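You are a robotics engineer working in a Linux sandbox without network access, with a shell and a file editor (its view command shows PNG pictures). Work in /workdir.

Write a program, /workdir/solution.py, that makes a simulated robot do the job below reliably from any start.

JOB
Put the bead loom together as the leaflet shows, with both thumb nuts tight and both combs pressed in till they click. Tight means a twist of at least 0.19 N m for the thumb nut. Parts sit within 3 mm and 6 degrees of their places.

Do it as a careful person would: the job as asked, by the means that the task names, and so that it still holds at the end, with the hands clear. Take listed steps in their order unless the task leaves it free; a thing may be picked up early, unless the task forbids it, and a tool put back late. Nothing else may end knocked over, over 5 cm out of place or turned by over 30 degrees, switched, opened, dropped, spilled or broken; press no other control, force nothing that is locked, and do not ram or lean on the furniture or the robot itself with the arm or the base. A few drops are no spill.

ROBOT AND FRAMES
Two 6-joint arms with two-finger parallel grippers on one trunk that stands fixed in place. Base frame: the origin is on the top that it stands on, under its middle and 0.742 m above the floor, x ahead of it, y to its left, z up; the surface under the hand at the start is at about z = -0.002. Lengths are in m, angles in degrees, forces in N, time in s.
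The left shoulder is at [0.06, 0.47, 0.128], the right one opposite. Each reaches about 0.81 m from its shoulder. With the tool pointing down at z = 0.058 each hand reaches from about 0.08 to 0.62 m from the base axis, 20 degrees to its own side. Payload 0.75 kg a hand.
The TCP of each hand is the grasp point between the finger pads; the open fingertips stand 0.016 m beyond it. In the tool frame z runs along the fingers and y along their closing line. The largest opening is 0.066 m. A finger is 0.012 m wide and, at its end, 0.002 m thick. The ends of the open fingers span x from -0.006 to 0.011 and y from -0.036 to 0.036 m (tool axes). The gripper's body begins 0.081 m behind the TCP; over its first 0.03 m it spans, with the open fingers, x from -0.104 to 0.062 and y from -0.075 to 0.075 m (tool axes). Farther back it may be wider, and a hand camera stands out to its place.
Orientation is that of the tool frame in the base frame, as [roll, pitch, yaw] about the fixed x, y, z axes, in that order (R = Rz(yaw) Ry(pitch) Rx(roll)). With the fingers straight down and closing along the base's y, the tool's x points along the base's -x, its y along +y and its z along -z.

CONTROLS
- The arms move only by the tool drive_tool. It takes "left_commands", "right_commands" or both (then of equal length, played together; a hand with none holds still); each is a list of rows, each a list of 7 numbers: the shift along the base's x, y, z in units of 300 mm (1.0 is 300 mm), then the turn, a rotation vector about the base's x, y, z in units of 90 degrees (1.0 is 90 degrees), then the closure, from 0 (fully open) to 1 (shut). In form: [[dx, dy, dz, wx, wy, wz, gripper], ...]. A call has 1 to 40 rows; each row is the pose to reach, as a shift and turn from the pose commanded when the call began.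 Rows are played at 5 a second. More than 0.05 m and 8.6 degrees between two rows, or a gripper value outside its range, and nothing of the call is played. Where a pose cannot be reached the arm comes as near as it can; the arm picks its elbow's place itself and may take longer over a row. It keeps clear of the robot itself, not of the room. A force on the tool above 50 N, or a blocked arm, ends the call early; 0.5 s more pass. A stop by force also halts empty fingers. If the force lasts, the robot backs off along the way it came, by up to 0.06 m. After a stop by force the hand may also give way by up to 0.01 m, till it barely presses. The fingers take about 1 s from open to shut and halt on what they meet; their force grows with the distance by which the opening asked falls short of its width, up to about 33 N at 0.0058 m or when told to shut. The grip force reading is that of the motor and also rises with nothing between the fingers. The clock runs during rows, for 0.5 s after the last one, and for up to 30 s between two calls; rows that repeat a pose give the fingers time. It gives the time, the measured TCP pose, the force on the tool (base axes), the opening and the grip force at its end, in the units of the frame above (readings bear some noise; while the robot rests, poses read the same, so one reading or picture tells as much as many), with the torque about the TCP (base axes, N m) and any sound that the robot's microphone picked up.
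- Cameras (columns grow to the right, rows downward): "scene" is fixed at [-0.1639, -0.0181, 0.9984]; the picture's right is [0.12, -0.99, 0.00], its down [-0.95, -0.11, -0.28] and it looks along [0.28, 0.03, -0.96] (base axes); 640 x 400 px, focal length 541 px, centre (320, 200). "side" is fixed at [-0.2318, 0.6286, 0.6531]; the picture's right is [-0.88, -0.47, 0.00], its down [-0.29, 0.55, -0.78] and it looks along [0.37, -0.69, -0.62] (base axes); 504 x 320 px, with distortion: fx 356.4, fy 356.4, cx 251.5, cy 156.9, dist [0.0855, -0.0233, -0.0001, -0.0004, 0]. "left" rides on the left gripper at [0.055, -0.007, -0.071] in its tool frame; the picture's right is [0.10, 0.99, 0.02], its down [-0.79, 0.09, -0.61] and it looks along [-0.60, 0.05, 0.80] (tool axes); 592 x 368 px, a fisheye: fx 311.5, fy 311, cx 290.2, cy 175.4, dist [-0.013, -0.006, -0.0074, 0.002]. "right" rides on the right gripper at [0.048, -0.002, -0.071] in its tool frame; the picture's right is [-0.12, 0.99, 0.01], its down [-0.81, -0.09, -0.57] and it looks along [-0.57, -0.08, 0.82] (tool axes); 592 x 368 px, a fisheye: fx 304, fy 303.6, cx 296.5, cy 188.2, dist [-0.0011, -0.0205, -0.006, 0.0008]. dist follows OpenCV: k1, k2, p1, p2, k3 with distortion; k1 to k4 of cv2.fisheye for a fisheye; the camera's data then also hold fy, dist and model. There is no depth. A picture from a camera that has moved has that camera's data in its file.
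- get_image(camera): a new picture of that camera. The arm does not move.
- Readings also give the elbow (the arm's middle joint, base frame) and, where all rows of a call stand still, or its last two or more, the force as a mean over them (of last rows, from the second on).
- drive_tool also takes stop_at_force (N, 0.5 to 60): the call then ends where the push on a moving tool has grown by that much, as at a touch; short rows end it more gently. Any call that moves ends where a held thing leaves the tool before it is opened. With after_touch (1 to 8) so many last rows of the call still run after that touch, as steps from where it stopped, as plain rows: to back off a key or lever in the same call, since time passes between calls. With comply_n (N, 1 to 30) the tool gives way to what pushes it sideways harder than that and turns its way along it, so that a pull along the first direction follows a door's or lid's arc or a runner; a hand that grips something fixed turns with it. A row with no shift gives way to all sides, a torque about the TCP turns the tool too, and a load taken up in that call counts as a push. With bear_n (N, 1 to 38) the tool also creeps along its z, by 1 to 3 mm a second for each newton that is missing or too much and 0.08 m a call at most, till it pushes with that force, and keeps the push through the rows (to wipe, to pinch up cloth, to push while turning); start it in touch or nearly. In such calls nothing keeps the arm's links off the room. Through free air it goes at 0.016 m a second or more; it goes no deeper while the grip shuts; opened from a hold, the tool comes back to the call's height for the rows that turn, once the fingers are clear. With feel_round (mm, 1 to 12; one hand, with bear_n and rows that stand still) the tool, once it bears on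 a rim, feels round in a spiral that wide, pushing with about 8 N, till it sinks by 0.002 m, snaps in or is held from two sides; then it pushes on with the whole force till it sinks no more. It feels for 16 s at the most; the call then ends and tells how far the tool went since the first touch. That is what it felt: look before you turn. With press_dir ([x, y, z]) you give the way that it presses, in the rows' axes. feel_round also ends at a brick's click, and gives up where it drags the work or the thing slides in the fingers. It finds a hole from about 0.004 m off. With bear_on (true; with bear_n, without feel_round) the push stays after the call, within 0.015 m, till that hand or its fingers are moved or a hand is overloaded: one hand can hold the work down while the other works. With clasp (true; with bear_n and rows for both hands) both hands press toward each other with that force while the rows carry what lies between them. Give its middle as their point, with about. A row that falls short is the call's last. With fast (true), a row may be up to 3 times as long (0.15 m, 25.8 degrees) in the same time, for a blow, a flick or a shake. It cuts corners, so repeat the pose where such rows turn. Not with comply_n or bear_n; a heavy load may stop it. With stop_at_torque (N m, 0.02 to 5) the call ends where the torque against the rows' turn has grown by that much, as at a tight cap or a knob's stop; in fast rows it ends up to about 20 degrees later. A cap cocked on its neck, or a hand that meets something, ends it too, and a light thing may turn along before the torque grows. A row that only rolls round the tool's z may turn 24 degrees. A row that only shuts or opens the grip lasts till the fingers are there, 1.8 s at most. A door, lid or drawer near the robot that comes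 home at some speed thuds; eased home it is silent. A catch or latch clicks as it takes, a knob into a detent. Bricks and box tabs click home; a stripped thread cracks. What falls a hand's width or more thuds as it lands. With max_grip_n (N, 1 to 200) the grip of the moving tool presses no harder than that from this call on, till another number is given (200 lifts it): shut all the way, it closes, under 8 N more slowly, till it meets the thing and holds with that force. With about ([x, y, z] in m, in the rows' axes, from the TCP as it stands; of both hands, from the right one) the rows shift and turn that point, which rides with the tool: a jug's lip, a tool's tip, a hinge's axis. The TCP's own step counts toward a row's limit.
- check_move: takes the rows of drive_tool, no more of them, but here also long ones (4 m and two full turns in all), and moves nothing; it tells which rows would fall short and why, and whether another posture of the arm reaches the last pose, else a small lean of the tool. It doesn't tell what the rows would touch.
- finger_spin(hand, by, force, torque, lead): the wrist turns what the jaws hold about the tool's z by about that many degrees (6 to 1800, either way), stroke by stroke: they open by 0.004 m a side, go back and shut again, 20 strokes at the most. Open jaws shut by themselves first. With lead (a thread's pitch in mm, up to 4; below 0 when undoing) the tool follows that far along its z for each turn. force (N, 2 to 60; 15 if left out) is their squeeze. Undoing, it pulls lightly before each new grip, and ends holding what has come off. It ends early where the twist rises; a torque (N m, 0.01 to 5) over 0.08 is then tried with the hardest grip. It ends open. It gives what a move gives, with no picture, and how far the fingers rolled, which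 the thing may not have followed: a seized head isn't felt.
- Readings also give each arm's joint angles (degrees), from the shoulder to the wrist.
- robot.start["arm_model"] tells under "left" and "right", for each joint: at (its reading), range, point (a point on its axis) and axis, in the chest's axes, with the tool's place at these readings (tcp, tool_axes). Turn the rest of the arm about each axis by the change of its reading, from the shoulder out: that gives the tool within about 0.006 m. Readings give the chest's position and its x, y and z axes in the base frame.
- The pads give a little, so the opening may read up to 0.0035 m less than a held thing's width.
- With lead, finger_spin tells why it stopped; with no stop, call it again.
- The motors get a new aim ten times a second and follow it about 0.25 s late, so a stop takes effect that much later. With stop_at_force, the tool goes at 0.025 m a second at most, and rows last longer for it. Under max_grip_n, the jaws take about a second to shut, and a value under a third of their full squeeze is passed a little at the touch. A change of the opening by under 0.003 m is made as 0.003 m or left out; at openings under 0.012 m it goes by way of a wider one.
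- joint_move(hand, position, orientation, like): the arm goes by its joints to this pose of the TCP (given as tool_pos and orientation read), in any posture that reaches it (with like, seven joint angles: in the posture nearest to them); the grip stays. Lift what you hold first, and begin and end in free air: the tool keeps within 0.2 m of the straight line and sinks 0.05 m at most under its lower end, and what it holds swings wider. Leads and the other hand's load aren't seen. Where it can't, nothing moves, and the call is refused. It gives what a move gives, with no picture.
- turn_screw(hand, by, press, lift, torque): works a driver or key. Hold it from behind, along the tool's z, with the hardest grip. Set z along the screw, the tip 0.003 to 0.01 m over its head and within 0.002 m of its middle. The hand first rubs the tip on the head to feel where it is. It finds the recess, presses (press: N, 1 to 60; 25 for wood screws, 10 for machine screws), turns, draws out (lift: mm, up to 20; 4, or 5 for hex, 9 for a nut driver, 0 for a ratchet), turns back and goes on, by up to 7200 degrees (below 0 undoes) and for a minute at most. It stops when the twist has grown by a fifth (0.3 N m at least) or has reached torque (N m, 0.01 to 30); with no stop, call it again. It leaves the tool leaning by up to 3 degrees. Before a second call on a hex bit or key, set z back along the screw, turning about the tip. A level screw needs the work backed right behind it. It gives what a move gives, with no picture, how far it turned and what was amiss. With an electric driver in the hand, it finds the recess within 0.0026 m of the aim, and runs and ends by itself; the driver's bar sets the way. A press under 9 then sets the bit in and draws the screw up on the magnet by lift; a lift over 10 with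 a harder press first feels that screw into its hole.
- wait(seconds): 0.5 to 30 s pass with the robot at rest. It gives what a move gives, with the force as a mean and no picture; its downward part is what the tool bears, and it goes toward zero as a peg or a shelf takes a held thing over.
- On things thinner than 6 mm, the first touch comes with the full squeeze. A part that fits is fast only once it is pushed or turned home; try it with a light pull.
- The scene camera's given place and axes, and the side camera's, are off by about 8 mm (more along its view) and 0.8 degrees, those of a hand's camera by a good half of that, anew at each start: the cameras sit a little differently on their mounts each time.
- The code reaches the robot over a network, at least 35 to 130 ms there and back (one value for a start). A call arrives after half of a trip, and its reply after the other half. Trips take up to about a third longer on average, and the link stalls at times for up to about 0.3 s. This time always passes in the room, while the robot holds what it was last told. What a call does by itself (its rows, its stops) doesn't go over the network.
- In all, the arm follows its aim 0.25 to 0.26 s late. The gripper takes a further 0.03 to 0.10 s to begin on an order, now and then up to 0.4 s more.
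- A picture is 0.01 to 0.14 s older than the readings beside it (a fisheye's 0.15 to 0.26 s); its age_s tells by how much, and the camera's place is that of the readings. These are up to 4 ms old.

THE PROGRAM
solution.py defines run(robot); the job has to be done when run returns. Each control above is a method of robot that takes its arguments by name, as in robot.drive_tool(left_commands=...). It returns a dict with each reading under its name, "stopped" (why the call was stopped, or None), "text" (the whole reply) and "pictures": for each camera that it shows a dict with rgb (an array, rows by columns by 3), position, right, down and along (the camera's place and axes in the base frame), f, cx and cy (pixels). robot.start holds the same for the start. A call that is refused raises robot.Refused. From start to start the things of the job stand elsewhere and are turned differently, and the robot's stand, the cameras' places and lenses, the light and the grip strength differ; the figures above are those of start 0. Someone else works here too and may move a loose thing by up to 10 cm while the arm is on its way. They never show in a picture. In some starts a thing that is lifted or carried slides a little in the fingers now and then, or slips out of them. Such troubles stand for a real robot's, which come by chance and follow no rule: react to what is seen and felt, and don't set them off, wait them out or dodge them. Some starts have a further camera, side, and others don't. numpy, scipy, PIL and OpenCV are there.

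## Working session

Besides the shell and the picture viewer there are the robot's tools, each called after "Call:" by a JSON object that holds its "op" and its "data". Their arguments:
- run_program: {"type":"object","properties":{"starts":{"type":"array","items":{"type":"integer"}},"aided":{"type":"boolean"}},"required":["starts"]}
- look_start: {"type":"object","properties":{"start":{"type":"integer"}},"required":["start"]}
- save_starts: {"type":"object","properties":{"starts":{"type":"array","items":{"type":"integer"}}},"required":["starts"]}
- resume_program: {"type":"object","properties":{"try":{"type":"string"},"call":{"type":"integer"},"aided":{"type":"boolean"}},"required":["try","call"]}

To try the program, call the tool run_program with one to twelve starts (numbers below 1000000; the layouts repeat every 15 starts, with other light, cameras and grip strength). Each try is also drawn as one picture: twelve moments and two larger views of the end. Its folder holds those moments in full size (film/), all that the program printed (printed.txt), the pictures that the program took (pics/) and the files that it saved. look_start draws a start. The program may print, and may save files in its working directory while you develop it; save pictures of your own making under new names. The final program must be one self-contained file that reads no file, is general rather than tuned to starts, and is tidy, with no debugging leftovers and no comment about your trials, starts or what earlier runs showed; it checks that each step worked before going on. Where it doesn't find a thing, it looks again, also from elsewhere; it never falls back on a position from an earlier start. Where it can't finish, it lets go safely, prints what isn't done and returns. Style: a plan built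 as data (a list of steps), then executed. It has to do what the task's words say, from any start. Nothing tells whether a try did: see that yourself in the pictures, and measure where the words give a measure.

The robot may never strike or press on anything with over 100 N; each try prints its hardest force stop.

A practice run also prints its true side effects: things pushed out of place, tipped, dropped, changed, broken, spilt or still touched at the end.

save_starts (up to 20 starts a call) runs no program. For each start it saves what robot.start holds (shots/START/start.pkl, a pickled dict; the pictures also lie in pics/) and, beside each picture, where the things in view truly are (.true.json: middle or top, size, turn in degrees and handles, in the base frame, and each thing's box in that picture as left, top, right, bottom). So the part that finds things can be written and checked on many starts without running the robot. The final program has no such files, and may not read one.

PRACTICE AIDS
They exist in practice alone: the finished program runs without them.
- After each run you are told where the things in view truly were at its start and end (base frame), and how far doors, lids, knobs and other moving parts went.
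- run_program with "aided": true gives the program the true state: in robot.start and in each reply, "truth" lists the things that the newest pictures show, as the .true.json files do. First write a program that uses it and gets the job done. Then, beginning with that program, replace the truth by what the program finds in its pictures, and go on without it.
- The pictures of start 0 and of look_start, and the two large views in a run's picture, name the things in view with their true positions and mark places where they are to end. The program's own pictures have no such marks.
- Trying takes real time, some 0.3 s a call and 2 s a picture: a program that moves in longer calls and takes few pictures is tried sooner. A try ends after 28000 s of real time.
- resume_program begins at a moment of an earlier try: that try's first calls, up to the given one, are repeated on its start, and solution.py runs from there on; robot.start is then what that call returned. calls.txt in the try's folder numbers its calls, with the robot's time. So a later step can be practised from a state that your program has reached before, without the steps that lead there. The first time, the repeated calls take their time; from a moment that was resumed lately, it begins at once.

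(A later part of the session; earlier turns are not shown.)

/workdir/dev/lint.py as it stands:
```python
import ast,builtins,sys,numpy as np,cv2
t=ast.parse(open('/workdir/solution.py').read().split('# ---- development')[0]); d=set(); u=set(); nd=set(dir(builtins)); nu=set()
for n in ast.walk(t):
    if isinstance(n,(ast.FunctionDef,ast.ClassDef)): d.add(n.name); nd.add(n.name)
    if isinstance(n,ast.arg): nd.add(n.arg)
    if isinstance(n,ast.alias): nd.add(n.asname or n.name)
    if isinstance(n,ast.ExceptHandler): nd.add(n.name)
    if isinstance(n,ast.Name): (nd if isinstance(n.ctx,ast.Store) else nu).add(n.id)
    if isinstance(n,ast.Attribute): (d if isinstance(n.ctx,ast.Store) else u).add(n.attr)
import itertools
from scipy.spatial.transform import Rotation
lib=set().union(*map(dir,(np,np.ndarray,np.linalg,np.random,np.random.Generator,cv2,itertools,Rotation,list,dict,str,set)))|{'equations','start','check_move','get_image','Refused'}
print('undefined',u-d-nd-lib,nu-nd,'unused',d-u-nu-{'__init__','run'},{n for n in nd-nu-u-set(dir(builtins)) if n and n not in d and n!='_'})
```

```bash
cd /workdir && ls && wc -l src/*.py dev/*.py && cat build.sh && ls runs 2>/dev/null | tail -20
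```

```text
build.sh
dev
old
pics
runs
shots
solution.py
src
start0
   138 src/a_geom.py
    94 src/b_shape.py
   167 src/c_models.py
   369 src/d_vision.py
   185 src/e_arm.py
   181 src/f_bench.py
   430 src/g_job.py
    62 dev/ba.py
    28 dev/br.py
    32 dev/click.py
    58 dev/ek.py
    34 dev/explib.py
    49 dev/fing.py
    60 dev/hook.py
    24 dev/kin0.py
     8 dev/lag.py
    34 dev/layout.py
    12 dev/lib.py
    34 dev/lib0.py
    13 dev/lint.py
    14 dev/mont.py
    16 dev/nut.py
    32 dev/ov.py
    11 dev/plot.py
    56 dev/pmodels.py
    24 dev/reg.py
    17 dev/rep.py
    19 dev/t1.py
    12 dev/t2.py
    14 dev/t3.py
    11 dev/z.py
  2238 total
#!/bin/bash
cd /workdir
if [ "$1" = final ]; then cat src/*.py | grep -v -e '#DEV' -e '\.log("' > solution.py; else cat src/*.py dev/hook.py > solution.py; fi
python3 -c "import solution"
python3 dev/lint.py
002_start0
003_start0
003_start15
004_start1
005_start0
006_start0
007_start0
008_start0
009_start0
009_start7
010_start0
010_start7
011_start2
011_start3
011_start4
011_start7
012_start5
012_start6
012_start8
012_start9
```

```bash
cd /workdir && cat src/g_job.py
```

```text
# ---------------------------------------------------------------- the steps

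JOSTLED = np.array([1, 1, 0, 0, 0, 0.7])
SLID = np.array([1.5, 0.5, 1.5, 1.5, 2.5, 2])


class Job(Bench):
    """Looks, moves and the steps that are made of them."""

    def log(self, *a):  #DEV
        pass  #DEV
  #DEV
    def refit(self, picture, things, thing, spreads, pivot=(0, 0, 0)):
        """Fits things, allowing for ever larger moves of one thing; tells whether that one is seen."""
        before, tries = self.world.save(), []
        for spread in spreads:
            self.world.restore(before)
            thing.loosen(spread, pivot)
            merit = self.world.fit(picture, things)
            family = self.family(thing)
            share = sum(t.share * t.shown for t in family) / (sum(t.shown for t in family) + 3) - 0.05 * spread.any()
            tries.append((merit + share, share, self.world.save()))
            if share > 0.58:
                break
        _, share, after = max(tries, key=lambda entry: entry[0])
        self.world.restore(after if share > 0.42 else before)
        self.log("look", thing.name, share, len(tries))
        return share > 0.42

    def look(self, arm, thing=None):
        """Looks with a hand's camera. Tells whether thing is seen, where it was or near there."""
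        picture, things = self.picture(arm.side), self.family(self.table)[1:]
        seen = self.refit(picture, things, thing or self.table, np.outer((0, 4, 12) if thing else 0, JOSTLED))
        if arm.load:
            self.refit(picture, [arm.load], arm.load, np.outer((0, 3), SLID), arm.load.rest.grip)
        return seen

    def expect(self, arm, thing):
        if not self.look(arm, thing):
            self.lose(thing)
            raise Trouble(f"the {thing.name} is not where it was")

    def lose(self, thing):
        thing.put(self.table, self.table.view(thing.pose), np.zeros(6))
        thing.lost, thing.seated, thing.fast = True, False, False

    def view_of(self, arm, spot, height, turn=0):
        """Takes a picture of a spot from above, and fits what is known to it."""
        tool = flat(*spot[:2], height, arm.easy_yaw(spot) + turn) @ DOWN @ flat(0.36 * height - 25)
        tool[0, 3] = np.clip(tool[0, 3], 130, 250)
        tool[1, 3] = np.clip(tool[1, 3] * arm.sign, -20, 310) * arm.sign
        self.travel(arm, tool)
        picture = self.picture(arm.side)
        self.world.fit(picture, self.family(self.table)[1:])
        return picture

    def find(self, arm, thing):
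        """Looks for a lost thing from several places, and checks each likely spot from nearer by."""
        last, checked = thing.middle, []
        for shift in ((0, 0, 0), (-80, 60, 0), (90, 60, 0), (0, -130, 0), (0, 180, 0), (0, -280, 0)):
            spot = last + np.multiply(shift, [1, arm.sign, 1])
            for merit, _, state in self.search(self.view_of(arm, spot, 170), thing, spot, 170):
                now = self.world.save()
                self.world.restore(state)
                middle = thing.middle
                self.world.restore(now)
                if merit > 0.22 and all(length(middle - other) > 15 for other in checked):
                    self.log("likely", merit, middle)
                    checked.append(middle)
                    picture = self.view_of(arm, middle, 95 + 0.5 * thing.shape.radius)
                    results = self.search(picture, thing, middle, 25)
                    self.log("close", [(round(float(m), 2), r.angle) for m, r, _ in results[:5]])
                    if results and results[0][0] > 0.39:
                        self.world.restore(results[0][2])
                        thing.rest, thing.lost = results[0][1], False
                        self.log("FOUND", thing.middle, yaw_of(thing.pose), tilt_of(thing.pose))
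                        return
        raise Trouble(f"the {thing.name} is nowhere to be seen")

    def travel(self, arm, goal):
        """Goes up, across at a height that clears everything, and down to goal."""
        points, height = hand_points(max(arm.width, arm.opening)), max(arm.pose[2, 3], goal[2, 3])
        if arm.load:
            points = np.vstack([points, apply(arm.load.local, arm.load.points)])
        elif length(goal[:2, 3] - arm.pose[:2, 3]) > 60:
            height = max(height, 130)
        way = [arm.tucked(level(T, height)) for T in arm.way_to(goal)]
        while self.room(np.vstack([apply(level(T, height), points) for T in way])).min() < 16:
            height += 6
        arm.go(*[arm.tucked(level(T, height)) for T in way], arm.tucked(goal))

    def park(self, arm):
        goal = flat(200, 260 * arm.sign, 160, -45 * arm.sign) @ DOWN
        if length(goal[:3, 3] - arm.pose[:3, 3]) > 60:
            self.travel(arm, goal)

    def withdraw(self, arm):
        """Rises till the fingers have room to open, and opens them if they are empty."""
        goal, points = raised(arm.pose @ flat(z=-15), 20), hand_points(FULL_OPENING)
        while self.room(apply(goal, points)).min() < 14:
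            goal = raised(goal, 5)
        arm.go(arm.pose @ flat(z=-15), arm.tucked(goal), pace=10)
        if not arm.load:
            arm.grip(FULL_OPENING)

    def cramped(self, tool, opening, part):
        """How much room a hand lacks in this pose."""
        points = hand_points(opening)
        wanted = np.minimum(0.5 + 0.3 * (FINGERTIP - points[:, 2]), 12)
        return np.maximum(wanted - self.room(apply(tool, points), [part]), 0).max()

    def choose(self, arm, part, options):
        """Of options (cost, tool's pose, result), the result of the cheapest with room and in reach."""
        options = {tuple(option[1].round(2).ravel()): option for option in options}.values()
        options = [(cost + 10 * self.cramped(tool, part.rest.width + 8, part), tool, result)
                   for cost, tool, result in sorted(options, key=lambda option: option[0])[:300]]
        for cost, tool, result in sorted(options, key=lambda option: option[0]):
            if self.cramped(tool, part.rest.width + 8, part) < 10 and arm.reaches(tool):
                self.log("chose", cost, yaw_of(tool), tilt_of(tool @ DOWN), self.cramped(tool, part.rest.width + 8, part))
                return result
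        raise Trouble(f"the hand has no room for the {part.name}")

    def choose_grip(self, arm, part):
        """The best pose of the tool for taking the part as it lies, in the part's frame."""
        rest, easy, options = part.rest, arm.easy_yaw(part.middle), []
        halfway = (rest.angle + rest.righted) / 2
        twins = part.kind.twins if rest.angle % 180 == 0 else [np.eye(4)]
        for twin, turn, lean in itertools.product(twins, (-90, 90), range(-30, 31, 5)):
            grip = twin @ rest.tipped(lean - halfway) @ flat(yaw=turn + 90 * rest.axis) @ DOWN @ pose(-PAD)
            grip = pose(np.multiply(rest.grip, part.scale)) @ grip
            tool = part.pose @ grip
            options.append((1.5 * (abs(lean) + tilt_of(tool @ DOWN) * (rest.angle == 0))
                            + 0.5 * abs(wrap(yaw_of(tool) - easy)), tool, grip))
        grip = self.choose(arm, part, options)
        return inv(part.pose) @ raised(part.pose @ grip, min(self.cramped(part.pose @ grip, rest.width + 8, part), 3))

    def pick(self, arm, part):
        rest, grip = part.rest, self.choose_grip(arm, part)
        width = rest.width * part.scale

        def goal(back=0):
            return part.pose @ grip @ flat(z=-back)
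        arm.opening = FULL_OPENING
        self.travel(arm, goal(50))
        self.expect(arm, part)
        arm.opening = min(width + 16, FULL_OPENING)
        arm.go(goal(22), pace=10)
        self.expect(arm, part)
        arm.go(goal(12), pace=6)
        arm.trim(goal(12), 2)
        arm.opening = width + 9
        arm.lower(goal(), 1.3)
        arm.trim(goal(), 1)
        arm.grip(0, max_grip_n=200)
        if abs(arm.width - width + 0.5) > 3:
            self.lose(part)
            raise Trouble(f"the fingers missed the {part.name}")
        local = inv(arm.pose) @ part.pose
        local[1, 3] -= apply(local, np.multiply(rest.grip, part.scale))[1]
        if part.parent in self.boards.values():
            part.parent.loosen(JOSTLED)
        part.put(arm.wrist, local, np.zeros(6))
        arm.load = part
        arm.go(raised(arm.pose, 15), pace=5, free=False)
        arm.go(raised(arm.pose, 12), pace=10)
        part.loosen(SLID, rest.grip)
        self.look(arm)
        self.log("in hand", step_between(local, part.local))

    def release(self, arm):
        arm.grip(min(arm.width + 10, FULL_OPENING))
        arm.load = None
        self.withdraw(arm)

    def set_down(self, arm, part):
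        """Puts a held part on a free patch of the parts board, nearer to upright than it lay."""
        board, rest, options = self.boards[arm.side], part.rest, []
        spin = flat(yaw=(rest.angle == 180) * (90 - np.arctan2(*-part.local[2, 1::-1]) / RAD))
        lying = part.shape.lying(rest.tipped(rest.righted) @ spin)
        for x, y, yaw in itertools.product((0, 40, 75), (-35, -5), range(0, 360, 20)):
            T = board.at(flat(x, y * arm.sign, BOARD_TOP, yaw) @ lying)
            tool = T @ inv(part.local)
            if self.room(apply(raised(T, 12), part.points)).min() > 10 and abs(x) + part.shape.radius < 115:
                options.append((0.3 * abs(wrap(yaw_of(tool) - arm.easy_yaw(T[:3, 3]))), tool, tool))
        goal = self.choose(arm, part, options)
        self.travel(arm, raised(goal, 25))
        part.loosen(SLID, rest.grip)
        self.look(arm)
        arm.go(raised(arm.pose, -15), pace=4)
        arm.go(raised(arm.pose, -1 - self.room(apply(part.pose, part.points)).min()), pace=3, free=False)
        self.lose(part)
        self.release(arm)

    def insert(self, arm, part):
        """Lines a held part up over its seat, lowers it in and lets go."""
        kind, rest, entry = part.kind, part.rest, part.kind.entry * part.scale
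        easy = flat(yaw=yaw_of(self.base.pose) - 90 - 90 * arm.sign * (kind.twins is ROUND)) @ DOWN
        tools = [(part.holder.at(part.seat @ twin) @ inv(part.local), part.seat @ twin) for twin in kind.twins]
        seat = self.choose(arm, part, [(length(step_between(easy, tool)[3:]), tool, T) for tool, T in tools])

        def goal(height=0):
            return raised(part.holder.at(seat) @ inv(part.local), height)

        def off():
            return step_between(part.holder.at(seat), part.pose)

        def check(slid):
            self.base.loosen(JOSTLED)
            part.loosen(slid * SLID, rest.grip)
            self.expect(arm, self.base)
        self.travel(arm, goal(entry + 15) @ flat(-25 if kind is KINDS["end"] else -5))
        check(1)
        arm.go(goal(entry + 22), goal(entry + 12), pace=10)
        for attempt in range(4):
            key = apply(part.local, (-20 if kind is KINDS["end"] else 0, 0, 0))
            arm.lower(goal(entry + 4), 2)
            arm.trim(goal(entry + 4), 1.5, key)
            check(0.3)
            self.log("hover", off())
            arm.trim(goal(entry + 4), 0.4, key)
            self.log("trimmed", off())
            arm.go(goal(entry - 5), pace=2, free=False)
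            self.log("touch", off())
            for feel in (False, True):
                if feel and off()[2] > kind.perch + 2.5 and (attempt or kind is not KINDS["roller"]):
                    arm.play([arm.aim] * 5, bear_n=4, feel_round=3)
                    self.log("felt", off())
                if off()[2] < entry - 3:
                    arm.go(raised(arm.pose, kind.perch - off()[2] - 3), pace=3, free=False)
                    self.log("down", off())
            check(0.7)
            self.log("seen", off())
            if off()[2] < kind.perch + 2.5 and length(off()[:2]) < 2.5 and length(off()[3:]) < 6:
                break
            arm.go(raised(arm.pose, entry + 12 - off()[2]), pace=4, free=False)
        else:
            raise Trouble(f"the {part.name} does not go in")
        part.put(part.holder, raised(seat, kind.perch), [0.4, 0.4, 0.3 + 0.2 * kind.perch, 0.4, 0.4, 0.4])
        part.rest, part.seated = kind.rests[0], True
        self.release(arm)

    def verify(self, arm, part):
        """Looks whether a part sits in its seat."""
        self.base.loosen([1.5, 1.5, 0, 0, 0, 2], self.base.view(part.pose)[:3, 3])
        self.expect(arm, self.base)
        self.log("seated", part.share, part.shown, step_between(part.seat, part.local)[:3])
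        if part.shown > 20 and part.share < 0.36:
            self.lose(part)
            raise Trouble(f"the {part.name} is not in its seat")

    def fit(self, arm, part):
        if not arm.load:
            self.pick(arm, part)
        if part.rest.righted:
            self.set_down(arm, part)
        else:
            self.insert(arm, part)
            self.verify(arm, part)

    def tighten(self, arm, nut):
        """Spins a nut down with a light grip that may slip, and turns its last stretch with a hard one."""
        width = 26 * nut.scale + 8
        points = hand_points(width)
        points = points[points[:, 2] < -5]

        def height():
            return (nut.local[2, 3] - FOOT_TOP) * nut.scale

        def goal(turn=0):
            lift = np.clip(height() - 2, 0, 6) + 8
            return nut.holder.at(raised(nut.seat, lift)) @ flat(yaw=180 + turn) @ DOWN @ pose(-PAD)

        def turned():
            return step_between(goal(), arm.pose)[5]

        def turn_to(end, swing, **options):
            turns = np.linspace(turned(), end, int(1.1 * abs(end - turned()) / swing) + 2)[1:]
            arm.go(*[goal(turn) for turn in turns], swing=swing, wrist=True, **options)

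        def wring(end):
            """The steps shrink as the twist grows; a push keeps the loom from turning along."""
            strained = 0
            for _ in range(20):
                if turned() < end + 1 or arm.twist > TWIST or strained > 25:
                    break
                step = np.clip(min((TWIST - arm.twist) / 0.022, turned() - end), 3, 14)
                if arm.twist > SNUG:
                    strained += step
                    if arm.push < 8:
                        arm.press(12)
                turn_to(turned() - step, 7.5, free=False)
                self.log("wring", arm.twist)
            nut.fast = arm.twist > TIGHT
            if strained:
                arm.go(arm.pose, free=False)
        self.travel(arm, raised(goal(), 40))
        self.expect(arm, self.base)
        arm.opening = width
        arm.go(raised(goal(), 30), pace=5, rest=3)
        arm.go(raised(goal(), 14), pace=6)
        arm.trim(goal(), 1.5)
        for _ in range(14):
            sweep = max([20] + [a for a in range(20, 61, 4) if all(
                self.room(apply(goal(turn), points), [nut]).min() > 3.5 for turn in (-a, a))])
            loose = 360 * (height() - 1.2)
            self.log("sweep", sweep, height(), step_between(goal(), arm.pose)[:3])
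            for _ in range(5):
                if abs(arm.pose[2, 3] - goal()[2, 3]) > 2:
                    arm.lower(goal(turned()), 1.2)
                turn_to(sweep, 22, fast=True)
                self.log("at", step_between(arm.pose, goal(sweep)))
                arm.trim(goal(sweep), 1.3)
                arm.grip(0, max_grip_n=10 if loose > 0 else 200)
                if loose > 0:
                    turn_to(-sweep, 7.5, free=False)
                    loose = (loose - 2 * sweep) * (arm.twist < SNUG)
                    self.log("spin", arm.twist)
                else:
                    wring(-sweep)
                arm.grip(width)
                if nut.fast:
                    break
            if nut.fast:
                self.withdraw(arm)
            else:
                turn_to(0, 22, fast=True)
            nut.loosen([0, 0, 1.5, 0, 0, 0])
            self.verify(arm, nut)
            if nut.fast:
                return
        raise Trouble(f"the {nut.name} does not get tight")

    def click(self, arm, comb):
        """Presses on a comb's back with the shut fingertips, ever harder, till it snaps in."""
        def goal(height):
            top = comb.holder.at(raised(comb.seat, 22.5)) @ flat(yaw=-90 * arm.sign)
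            return raised(top @ DOWN @ pose(-TIP), height)
        self.travel(arm, goal(30))
        self.verify(arm, comb)
        arm.grip(0, max_grip_n=200)
        arm.lower(goal(4), 2)
        arm.trim(goal(4), 0.6, TIP)
        arm.go(goal(-2), pace=2, free=False)
        resting = arm.aim
        for force in range(14, 46, 6):
            if comb.fast or length(step_between(goal(0), arm.pose)[:3]) > 5:
                break
            arm.press(force, TIP)
            self.log("pressed", force, arm.push, step_between(goal(0), arm.pose)[:3])
        arm.play([resting])
        self.withdraw(arm)
        self.verify(arm, comb)
        if not comb.fast:
            raise Trouble(f"the {comb.name} did not click")

    def begin(self):
        """Finds the boards and the base, and brings each hand over its board."""
        self.survey()
        for side, arm in self.arms.items():
            arm.go(arm.tucked(raised(self.boards[side].pose, 180) @ flat(20, 0, 0, -45 * arm.sign) @ DOWN))
            self.look(arm, self.boards[side])

    def recover(self, arm):
        """After trouble: notes a loss, lets go of anything that is not carried and rises clear."""
        if arm.load and arm.width < 1.5:
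            self.lose(arm.load)
            arm.load = None
        if not arm.load and arm.opening == 0:
            arm.grip(min(arm.width + 8, FULL_OPENING))
        self.withdraw(arm)

    def is_done(self, step):
        part = self.parts[step.side, step.part]
        return part.seated and (step.action == "fit" or part.fast)

    def attempt(self, step):
        """Works at a step till it is done; tells whether that came about."""
        arm, part, shaken = self.arms[step.side], self.parts[step.side, step.part], False
        for _ in range(ATTEMPTS):
            try:
                self.log("STEP", *step)
                if shaken:
                    self.recover(arm)
                for other in set(self.arms.values()) - {arm}:
                    self.park(other)
                for thing in (self.base, part):
                    if thing.lost:
                        self.find(arm, thing)
                if not self.is_done(step):
                    getattr(self, step.action if part.seated else "fit")(arm, part)
                shaken = False
            except (Trouble, self.robot.Refused) as trouble:
                self.log("TROUBLE", trouble)
                print(f"{step}: {trouble}")
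                shaken = True
            if self.is_done(step) and not shaken:
                return True
        return False


# ---------------------------------------------------------------- the plan

class Step(NamedTuple):
    action: str
    side: str
    part: str

    def __str__(self):
        return f"{self.action} the {self.side} {self.part}"


LEAFLET = (("end", ["fit"]), ("nut", ["fit", "tighten"]), ("comb", ["fit", "click"]), ("roller", ["fit"]))
PLAN = [Step(action, side, part) for part, actions in LEAFLET for side in SIDES for action in actions]
PLAN.append(Step("fit", "right", "spool"))
ATTEMPTS = 6
SNUG, TIGHT, TWIST = 0.14, 0.29, 0.38


def run(robot):
    job = Job(robot)
    job.begin()
    for step in PLAN * 2:
        if not job.is_done(step) and not job.attempt(step):
            break
    for arm in job.arms.values():
        job.park(arm)
    undone = [str(step) for step in PLAN if not job.is_done(step)]
    print("Not done: " + ", ".join(undone) if undone else "The loom is together.")
```

```bash
cd /workdir && cat src/a_geom.py src/b_shape.py src/c_models.py
```

```text
"""Puts the bead loom together: ends, thumb nuts, combs, rollers and spool.

Edge models of the parts are fitted to the pictures. One Kalman filter holds the places of
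all things, their common size and the errors of the cameras and arms. Lengths are in mm,
angles in degrees, and poses are 4 x 4 matrices in the base frame.
"""
import itertools
import re
from typing import NamedTuple

import cv2
import numpy as np
from scipy.spatial import ConvexHull
from scipy.spatial.transform import Rotation

SIDES = {"right": -1, "left": 1}
RAD = np.pi / 180


# ---------------------------------------------------------------- geometry

def pose(shift=(0, 0, 0), turn=(0, 0, 0)):
    """The pose with this position and this rotation vector."""
    T = np.eye(4)
    T[:3, :3] = cv2.Rodrigues(np.asarray(turn, float) * RAD)[0]
    T[:3, 3] = shift
    return T


def flat(x=0, y=0, z=0, yaw=0):
    return pose((x, y, z), (0, 0, yaw))


def inv(T):
    return np.linalg.inv(T)


def apply(T, points):
    return np.asarray(points, float) @ T[:3, :3].T + T[:3, 3]


def nudged(T, step):
    """T shifted by step[:3] and turned about its own origin by step[3:], in the outer axes."""
    out = pose(turn=step[3:]) @ T
    out[:3, 3] = T[:3, 3] + step[:3]
    return out


def raised(T, height):
    return flat(z=height) @ T


def level(T, height):
    return raised(T, height - T[2, 3])


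def step_between(A, B):
    """The step for which nudged(A, step) is B."""
    turn = Rotation.from_matrix(B[:3, :3] @ A[:3, :3].T).as_rotvec() / RAD
    return np.r_[B[:3, 3] - A[:3, 3], turn]


def length(v):
    return np.linalg.norm(v, axis=-1)


def unit(v):
    return v / np.maximum(length(v), 1e-9)[..., None]


def wrap(angle, period=360):
    return (angle + period / 2) % period - period / 2


def yaw_of(T):
    return np.arctan2(-T[0, 1], T[1, 1]) / RAD


def tilt_of(T):
    return np.arccos(np.clip(T[2, 2], -1, 1)) / RAD


def turn_twists(axes, points):
    """Twists (velocity at the origin, spin), one column for each degree about an axis."""
    return RAD * np.hstack([np.cross(points, axes), axes]).T


def free_twists(axes, origin):
    """Twists of the six numbers of a step that is taken at origin, along the columns of axes."""
    return np.hstack([np.vstack([axes, np.zeros((3, 3))]), turn_twists(axes.T, origin)])


def read_pose(reply, side):
    T = pose(np.multiply(reply[side + "_tool_pos"], 1000))
    T[:3, :3] = Rotation.from_euler("xyz", reply[side + "_orientation"], degrees=True).as_matrix()
    return T


class Chain:
    """The kinematics of one arm."""

    def __init__(self, start, side):
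        model = start["arm_model"][side]
        chest = pose(np.multiply(start["chest position"], 1000))
        chest[:3, :3] = np.transpose(start["chest axes"])
        self.used = length(model["axis"]) > 0.5
        self.zero = np.array(model["at"])[self.used]
        self.limits = np.array(model["range"])[self.used]
        self.points = apply(chest, np.multiply(model["point"], 1000))[self.used]
        self.axes = unit(np.array(model["axis"])[self.used]) @ chest[:3, :3].T
        self.tool = read_pose(start, side)

    def forward(self, joints):
        """The tool's pose and the twists of the joints."""
        T, axes, points = np.eye(4), [], []
        for angle, axis, point in zip(joints - self.zero, self.axes, self.points):
            axes.append(T[:3, :3] @ axis)
            points.append(apply(T, point))
            T = T @ pose(point, axis * angle) @ pose(-point)
        return T @ self.tool, turn_twists(np.array(axes), np.array(points))

    def rates(self, joints, point=(0, 0, 0)):
        """The tool's pose, and the step of a point of the tool for a degree of each joint."""
        T, twists = self.forward(joints)
        return T, np.vstack([twists[:3] + np.cross(twists[3:].T, apply(T, point)).T, twists[3:] / RAD])

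    def solve(self, target, joints, wrist=False):
        """Joint angles for a pose, near the given ones; the wrist alone gives only x, y and yaw."""
        joints = np.array(joints, float)
        for _ in range(40):
            T, rates = self.rates(joints)
            if wrist:
                rates[2:5] = rates[:, :3] = 0
            step = np.linalg.solve(rates.T @ rates + 1e-4 * np.eye(6), rates.T @ step_between(T, target))
            joints += step / max(1, abs(step).max() / 20)
            if abs(step).max() < 1e-3:
                break
        return joints


# ---------------------------------------------------------------- shapes

class Shape:
    """Convex solids, which hide things, and sampled edges, which a camera may see; wood and brass are warm."""

    def __init__(self, spacing=1.5, warm=True):
        self.spacing, self.warm = spacing, warm
        self.solids, self.corners, self.edges, self.rods = [], [], [], []

    def solid(self, corners):
        self.corners.append(np.array(corners, float))
        self.solids.append(np.unique(ConvexHull(corners).equations.round(5), axis=0))

    def path(self, *points):
        for a, b in zip(np.array(points[:-1], float), np.array(points[1:], float)):
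            count = max(1, int(length(b - a) / self.spacing))
            along = (np.arange(count)[:, None] + 0.5) / count
            self.edges.append((a + along * (b - a), np.tile((b - a) / count, (count, 1))))

    def frame(self, xs, ys, z):
        self.path(*[(xs[i], ys[j], z) for i, j in ((0, 0), (1, 0), (1, 1), (0, 1), (0, 0))])

    def box(self, xs, ys, zs, edges=True):
        self.solid(list(itertools.product(xs, ys, zs)))
        if edges:
            for z in zs:
                self.frame(xs, ys, z)
            for x, y in itertools.product(xs, ys):
                self.path((x, y, zs[0]), (x, y, zs[1]))

    @staticmethod
    def circle(count, axis):
        angle = np.arange(count) * 2 * np.pi / count
        return np.roll(np.c_[0 * angle, np.cos(angle), np.sin(angle)], axis, axis=1)

    def ring(self, centre, radius, axis=2):
        count = 16 if radius < 6 else 48
        out = self.circle(count, axis)
        steps = np.cross(np.eye(3)[axis], out) * radius * 2 * np.pi / count
        self.edges += zip(np.split(centre + out * radius, 4), np.split(steps, 4))

    def rod(self, a, b, radius, rims=(True, True)):
        a, b = np.array(a, float), np.array(b, float)
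        axis = int(np.argmax(abs(b - a)))
        self.solid(np.vstack([end + radius * self.circle(16, axis) for end in (a, b)]))
        self.rods.append((a, b, radius))
        for end in itertools.compress((a, b), rims):
            self.ring(end, radius, axis)

    def lying(self, turn):
        """The pose with this turn in which the shape lies on z = 0 with its middle over the origin."""
        corners = apply(turn, np.vstack(self.corners))
        low, high = corners.min(0), corners.max(0)
        return pose([*-(low + high)[:2] / 2, -low[2]]) @ turn

    @property
    def middle(self):
        corners = np.vstack(self.corners)
        return (corners.min(0) + corners.max(0)) / 2

    @property
    def radius(self):
        return length(np.vstack(self.corners) - self.middle).max()

    def outline(self, eye):
        """The edges as seen from eye: points, steps to their neighbours, and edge numbers."""
        edges = list(self.edges)
        for a, b, radius in self.rods:
            axis = unit(b - a)
            out = eye - a - axis * ((eye - a) @ axis)
            near = min(radius / max(length(out), 1e-6), 1)
            flanks = Shape()
            for sign in (-1, 1):
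                aside = radius * (near * unit(out) + sign * np.sqrt(1 - near ** 2) * np.cross(axis, unit(out)))
                flanks.path(a + aside, b + aside)
            edges += flanks.edges
        numbers = np.repeat(np.arange(len(edges)), [len(points) for points, _ in edges])
        return np.vstack([e[0] for e in edges]), np.vstack([e[1] for e in edges]), numbers

    def hides(self, eye, points, margin):
        """Which points lie behind the solids, grown by margin."""
        hidden = np.zeros(len(points), bool)
        for planes in self.solids:
            start = points @ planes[:, :3].T + planes[:, 3] - margin
            rate = (eye - points) @ planes[:, :3].T + 1e-12
            cut = -start / rate
            hidden |= np.where(rate < 0, cut, 0).max(1) < np.where(rate > 0, cut, 1).min(1)
        return hidden

    def distance(self, points):
        """A lower bound of each point's distance from the solids; below zero inside."""
        return np.min([(points @ planes[:, :3].T + planes[:, 3]).max(1) for planes in self.solids], axis=0)


# ---------------------------------------------------------------- the kit, at nominal size

DOWN = pose(turn=(0, 180, 0))
FINGERTIP = 16
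PAD, TIP = np.array([4.5, 0, 11]), np.array([4.5, 0, FINGERTIP])
FULL_OPENING = 66
BASE_TOP, BOARD_TOP, FOOT_TOP, POST_TOP = 18.7, 11.8, 7.6, 59.9
STUD, STUD_TOP, DOWEL, END_MIDDLE, SLOT = 50, 35.8, 120, 91, 6.3


def base_shape():
    shape = Shape(4)
    shape.box((-149.9, 149.9), (-44.85, 44.85), (0, 17.3))
    shape.rod((0, 0, BASE_TOP), (0, 0, 46.6), 2.4)
    for sign in (-1, 1):
        shape.rod((sign * STUD, 0, BASE_TOP), (sign * STUD, 0, STUD_TOP - 0.6), 3)
        shape.rod((sign * DOWEL, 0, BASE_TOP), (sign * DOWEL, 0, 24.6), 2.85)
    return shape


def board_shape(sign):
    shape = Shape(4)
    shape.box((-119.8, 119.8), (-74.8, 74.8), (0, BOARD_TOP))
    shape.box((-88, -72), (-65 * sign, -5 * sign), (BOARD_TOP, 18))
    for side in (-1, 1):
        shape.box((-12, 12), (42 * sign + 9.3 * side, 42 * sign + 13.3 * side), (BOARD_TOP, 16.7))
    return shape


def end_shape():
    shape = Shape()
    front, back, cheek, notch = -0.8, 14.3, 45.4, 31.3
    shape.box((-56, 56), (-21.9, 21.9), (0, FOOT_TOP), edges=False)
    shape.box((front, back), (-28, 28), (0, POST_TOP), edges=False)
    shape.frame((front, back), (-28, 28), POST_TOP)
    shape.frame((SLOT - 3.05, SLOT + 3), (-24.05, 24.05), POST_TOP)
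    shape.frame((-56, front), (-21.9, 21.9), FOOT_TOP)
    shape.ring((STUD - END_MIDDLE, 0, FOOT_TOP), 3.25)
    shape.ring((DOWEL - END_MIDDLE, 0, FOOT_TOP), 3.5)
    shape.path((front, -21.9, 0), (-56, -21.9, 0), (-56, 21.9, 0), (front, 21.9, 0))
    shape.path((back, -22, FOOT_TOP), (56, -22, FOOT_TOP), (56, 22, FOOT_TOP), (back, 22, FOOT_TOP))
    shape.path((56, -28, 0), (56, 28, 0))
    for sign in (-1, 1):
        inner, outer = 22.1 * sign, 28 * sign
        for xs, top in (((back, 39.3), cheek), ((39.3, 48.1), notch), ((48.1, 56), cheek)):
            shape.box(xs, (inner, outer), (0, top), edges=False)
        for y in (inner, outer):
            shape.path((back, y, cheek), (39.3, y, cheek), (39.3, y, notch), (48.1, y, notch),
                       (48.1, y, cheek), (56, y, cheek), (56, y, FOOT_TOP))
        for x in (39.3, 48.1, 56):
            shape.path((x, inner, cheek), (x, outer, cheek))
        shape.path((front, outer, POST_TOP), (front, outer, 0), (56, outer, 0))
        shape.path((back, outer, POST_TOP), (back, outer, cheek))
        shape.path((-56, 21.9 * sign, 0), (-56, 21.9 * sign, FOOT_TOP))
    return shape


def nut_shape():
    shape = Shape()
    shape.rod((0, 0, 4.5), (0, 0, 14), 12.3)
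    shape.rod((0, 0, 0), (0, 0, 4.5), 7.7)
    for z in (0, 14):
        shape.ring((0, 0, z), 3.6)
    return shape


def comb_shape():
    shape = Shape(warm=False)
    shape.box((-2.4, 2.4), (-22.8, 22.8), (0, 16.5))
    shape.box((-2.5, 2.5), (-22, 22), (16.5, 22), edges=False)
    shape.frame((-2.5, 2.5), (-22, 22), 22)
    return shape


def roller_shape():
    shape = Shape()
    shape.rod((0, -21.2, 0), (0, 21.2, 0), 9.85)
    for sign in (-1, 1):
        shape.rod((0, 21.2 * sign, 0), (0, 30 * sign, 0), 3.85, rims=(False, True))
    return shape


def spool_shape():
    shape = Shape(warm=False)
    shape.rod((0, 0, 3), (0, 0, 36.9), 12.7)
    for face, inner in ((0, 3), (39.9, 36.9)):
        shape.rod((0, 0, face), (0, 0, inner), 14)
        shape.ring((0, 0, face), 2.85)
    return shape


def finger_shape(sign):
    """One finger in the tool's axes, its gripping face at y = 0."""
    shape, mirror = Shape(), np.array([1, sign, 1])
    tip = [(0.2, 0, FINGERTIP), (10.2, 0, FINGERTIP), (10.2, 1.35, FINGERTIP), (0.2, 1.35, FINGERTIP)]
    shape.path(*mirror * [(-12.3, 3.44, -18.6), *tip[:3], (15.8, 12, -10.6)])
    shape.solid(mirror * (tip + list(itertools.product((-25, 25), (7, 29.3), [-54]))))
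    knuckle = ((6, -36), (30, -36), (42, -48), (42, -70), (6, -70))
    shape.solid(mirror * [(x, y, z) for x in (-5, 24) for y, z in knuckle])
    return shape


def hand_points(opening):
    """Points on the outside of a hand, in the tool's axes."""
    share = np.linspace(0, 1, 15)[:, None, None]
    tip = np.array([(x, y, FINGERTIP) for x in (0, 5, 10.2) for y in (0, 1.5)])
    root = np.array([(x, y, -54) for x in (-25, 0, 25) for y in (7, 29.3)])
    knuckle = [(x, y, z) for x in (-5, 24) for y, z in ((30, -36), (42, -48))]
    finger = np.vstack([*(tip + share * (root - tip)), knuckle]) + [0, opening / 2, 0]
    body = [(x, y, -81) for x in range(-104, 63, 15) for y in range(-75, 76, 15) if abs(x) < 40 or abs(y) < 40]
    camera = itertools.product((40, 55, 70), (-20, 0, 20), [-62])
    return np.vstack([finger, finger * [1, -1, 1], body, list(camera)])


class Rest(NamedTuple):
    """A way for a thing to lie: tipped about its axis 0 or 1, along which the fingers close."""
    period: float       # the turn about the vertical after which it looks the same
    grip: tuple = ()
    width: float = 0
    axis: int = 0
    angle: float = 0
    righted: float = 0  # the angle at which it is let go after it is taken up

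    def tipped(self, angle):
        return pose(turn=np.eye(3)[self.axis] * angle)


class Kind(NamedTuple):
    """A kind of part. Its first rest is the upright one."""
    shape: Shape
    home: tuple     # place and turn on the left parts board
    holder: str
    seat: tuple     # place on the holder, on the loom's left side
    entry: float    # height over the seat at the first touch
    perch: float    # height over the seat at which it is let go
    twins: list     # the turns after which it is the same
    rests: tuple


def twins(yaws, spins=(0,)):
    return [flat(yaw=yaw) @ pose(turn=(0, spin, 0)) for yaw in yaws for spin in spins]


ROUND = twins(range(0, 360, 10))
KINDS = {
    "end": Kind(end_shape(), (41, -35, BOARD_TOP, 0), "base", (END_MIDDLE, 0, BASE_TOP), 17.6, 0, twins([0]),
                (Rest(360, (6.7, 0, 45), 15), Rest(360, (6.7, 10, 49), 15, 0, 90, 20),
                 Rest(360, (6.7, -10, 49), 15, 0, -90, -20))),
    "nut": Kind(nut_shape(), (-85, 42, 16, 0), "end", (STUD - END_MIDDLE, 0, FOOT_TOP), 10.4, 5.8, ROUND,
                (Rest(1, (0, 0, 6.5), 25), Rest(360, (0, 0, 9), 25, 0, 90, 25), Rest(1, (0, 0, 8), 25, 0, 180, 102))),
    "comb": Kind(comb_shape(), (-80, -35, BOARD_TOP, 0), "end", (SLOT, 0, POST_TOP - 6.3), 6.3, 0.5, twins([0, 180]),
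                 (Rest(180, (0, 0, 16), 5), Rest(360, (-4.5, 0, 15), 45, 1, 90))),
    "roller": Kind(roller_shape(), (0, 42, 21.8, 90), "end", (43.7, 0, 35.5), 20, 0, twins([0, 180], range(-25, 26, 5)),
                   (Rest(180, (0, 0, 0), 20),)),
    "spool": Kind(spool_shape(), (85, 42, BOARD_TOP, 0), "base", (0, 0, BASE_TOP), 31.5, 0, ROUND,
                  (Rest(1, (0, 0, 22), 26), Rest(180, (0, 0, 22), 26, 0, 90, 18))),
}

JOINT_DRIFT = np.array([0.3, 0.5, 0.6, 0.5, 0.6, 0.4])
JOINT_PLAY = np.array([0.15, 0.1, 0.1, 0.2, 0.2, 0.2])
JOINT_STICK = np.array([0.1, 0.9, 0.42, 0.13, 0.22, 0.12])
JOINT_WANDER = np.array([0.12, 0.25, 0.2, 0.16, 0.22, 0.2])
JOINT_SAG = np.array([0.155, 0.06])
JOINT_GIVE = np.array([0.009, 0.009, 0.009, 0.12, 0.12, 0])
UPPER_ARM, ELBOW_ROOM = 300, 118
```

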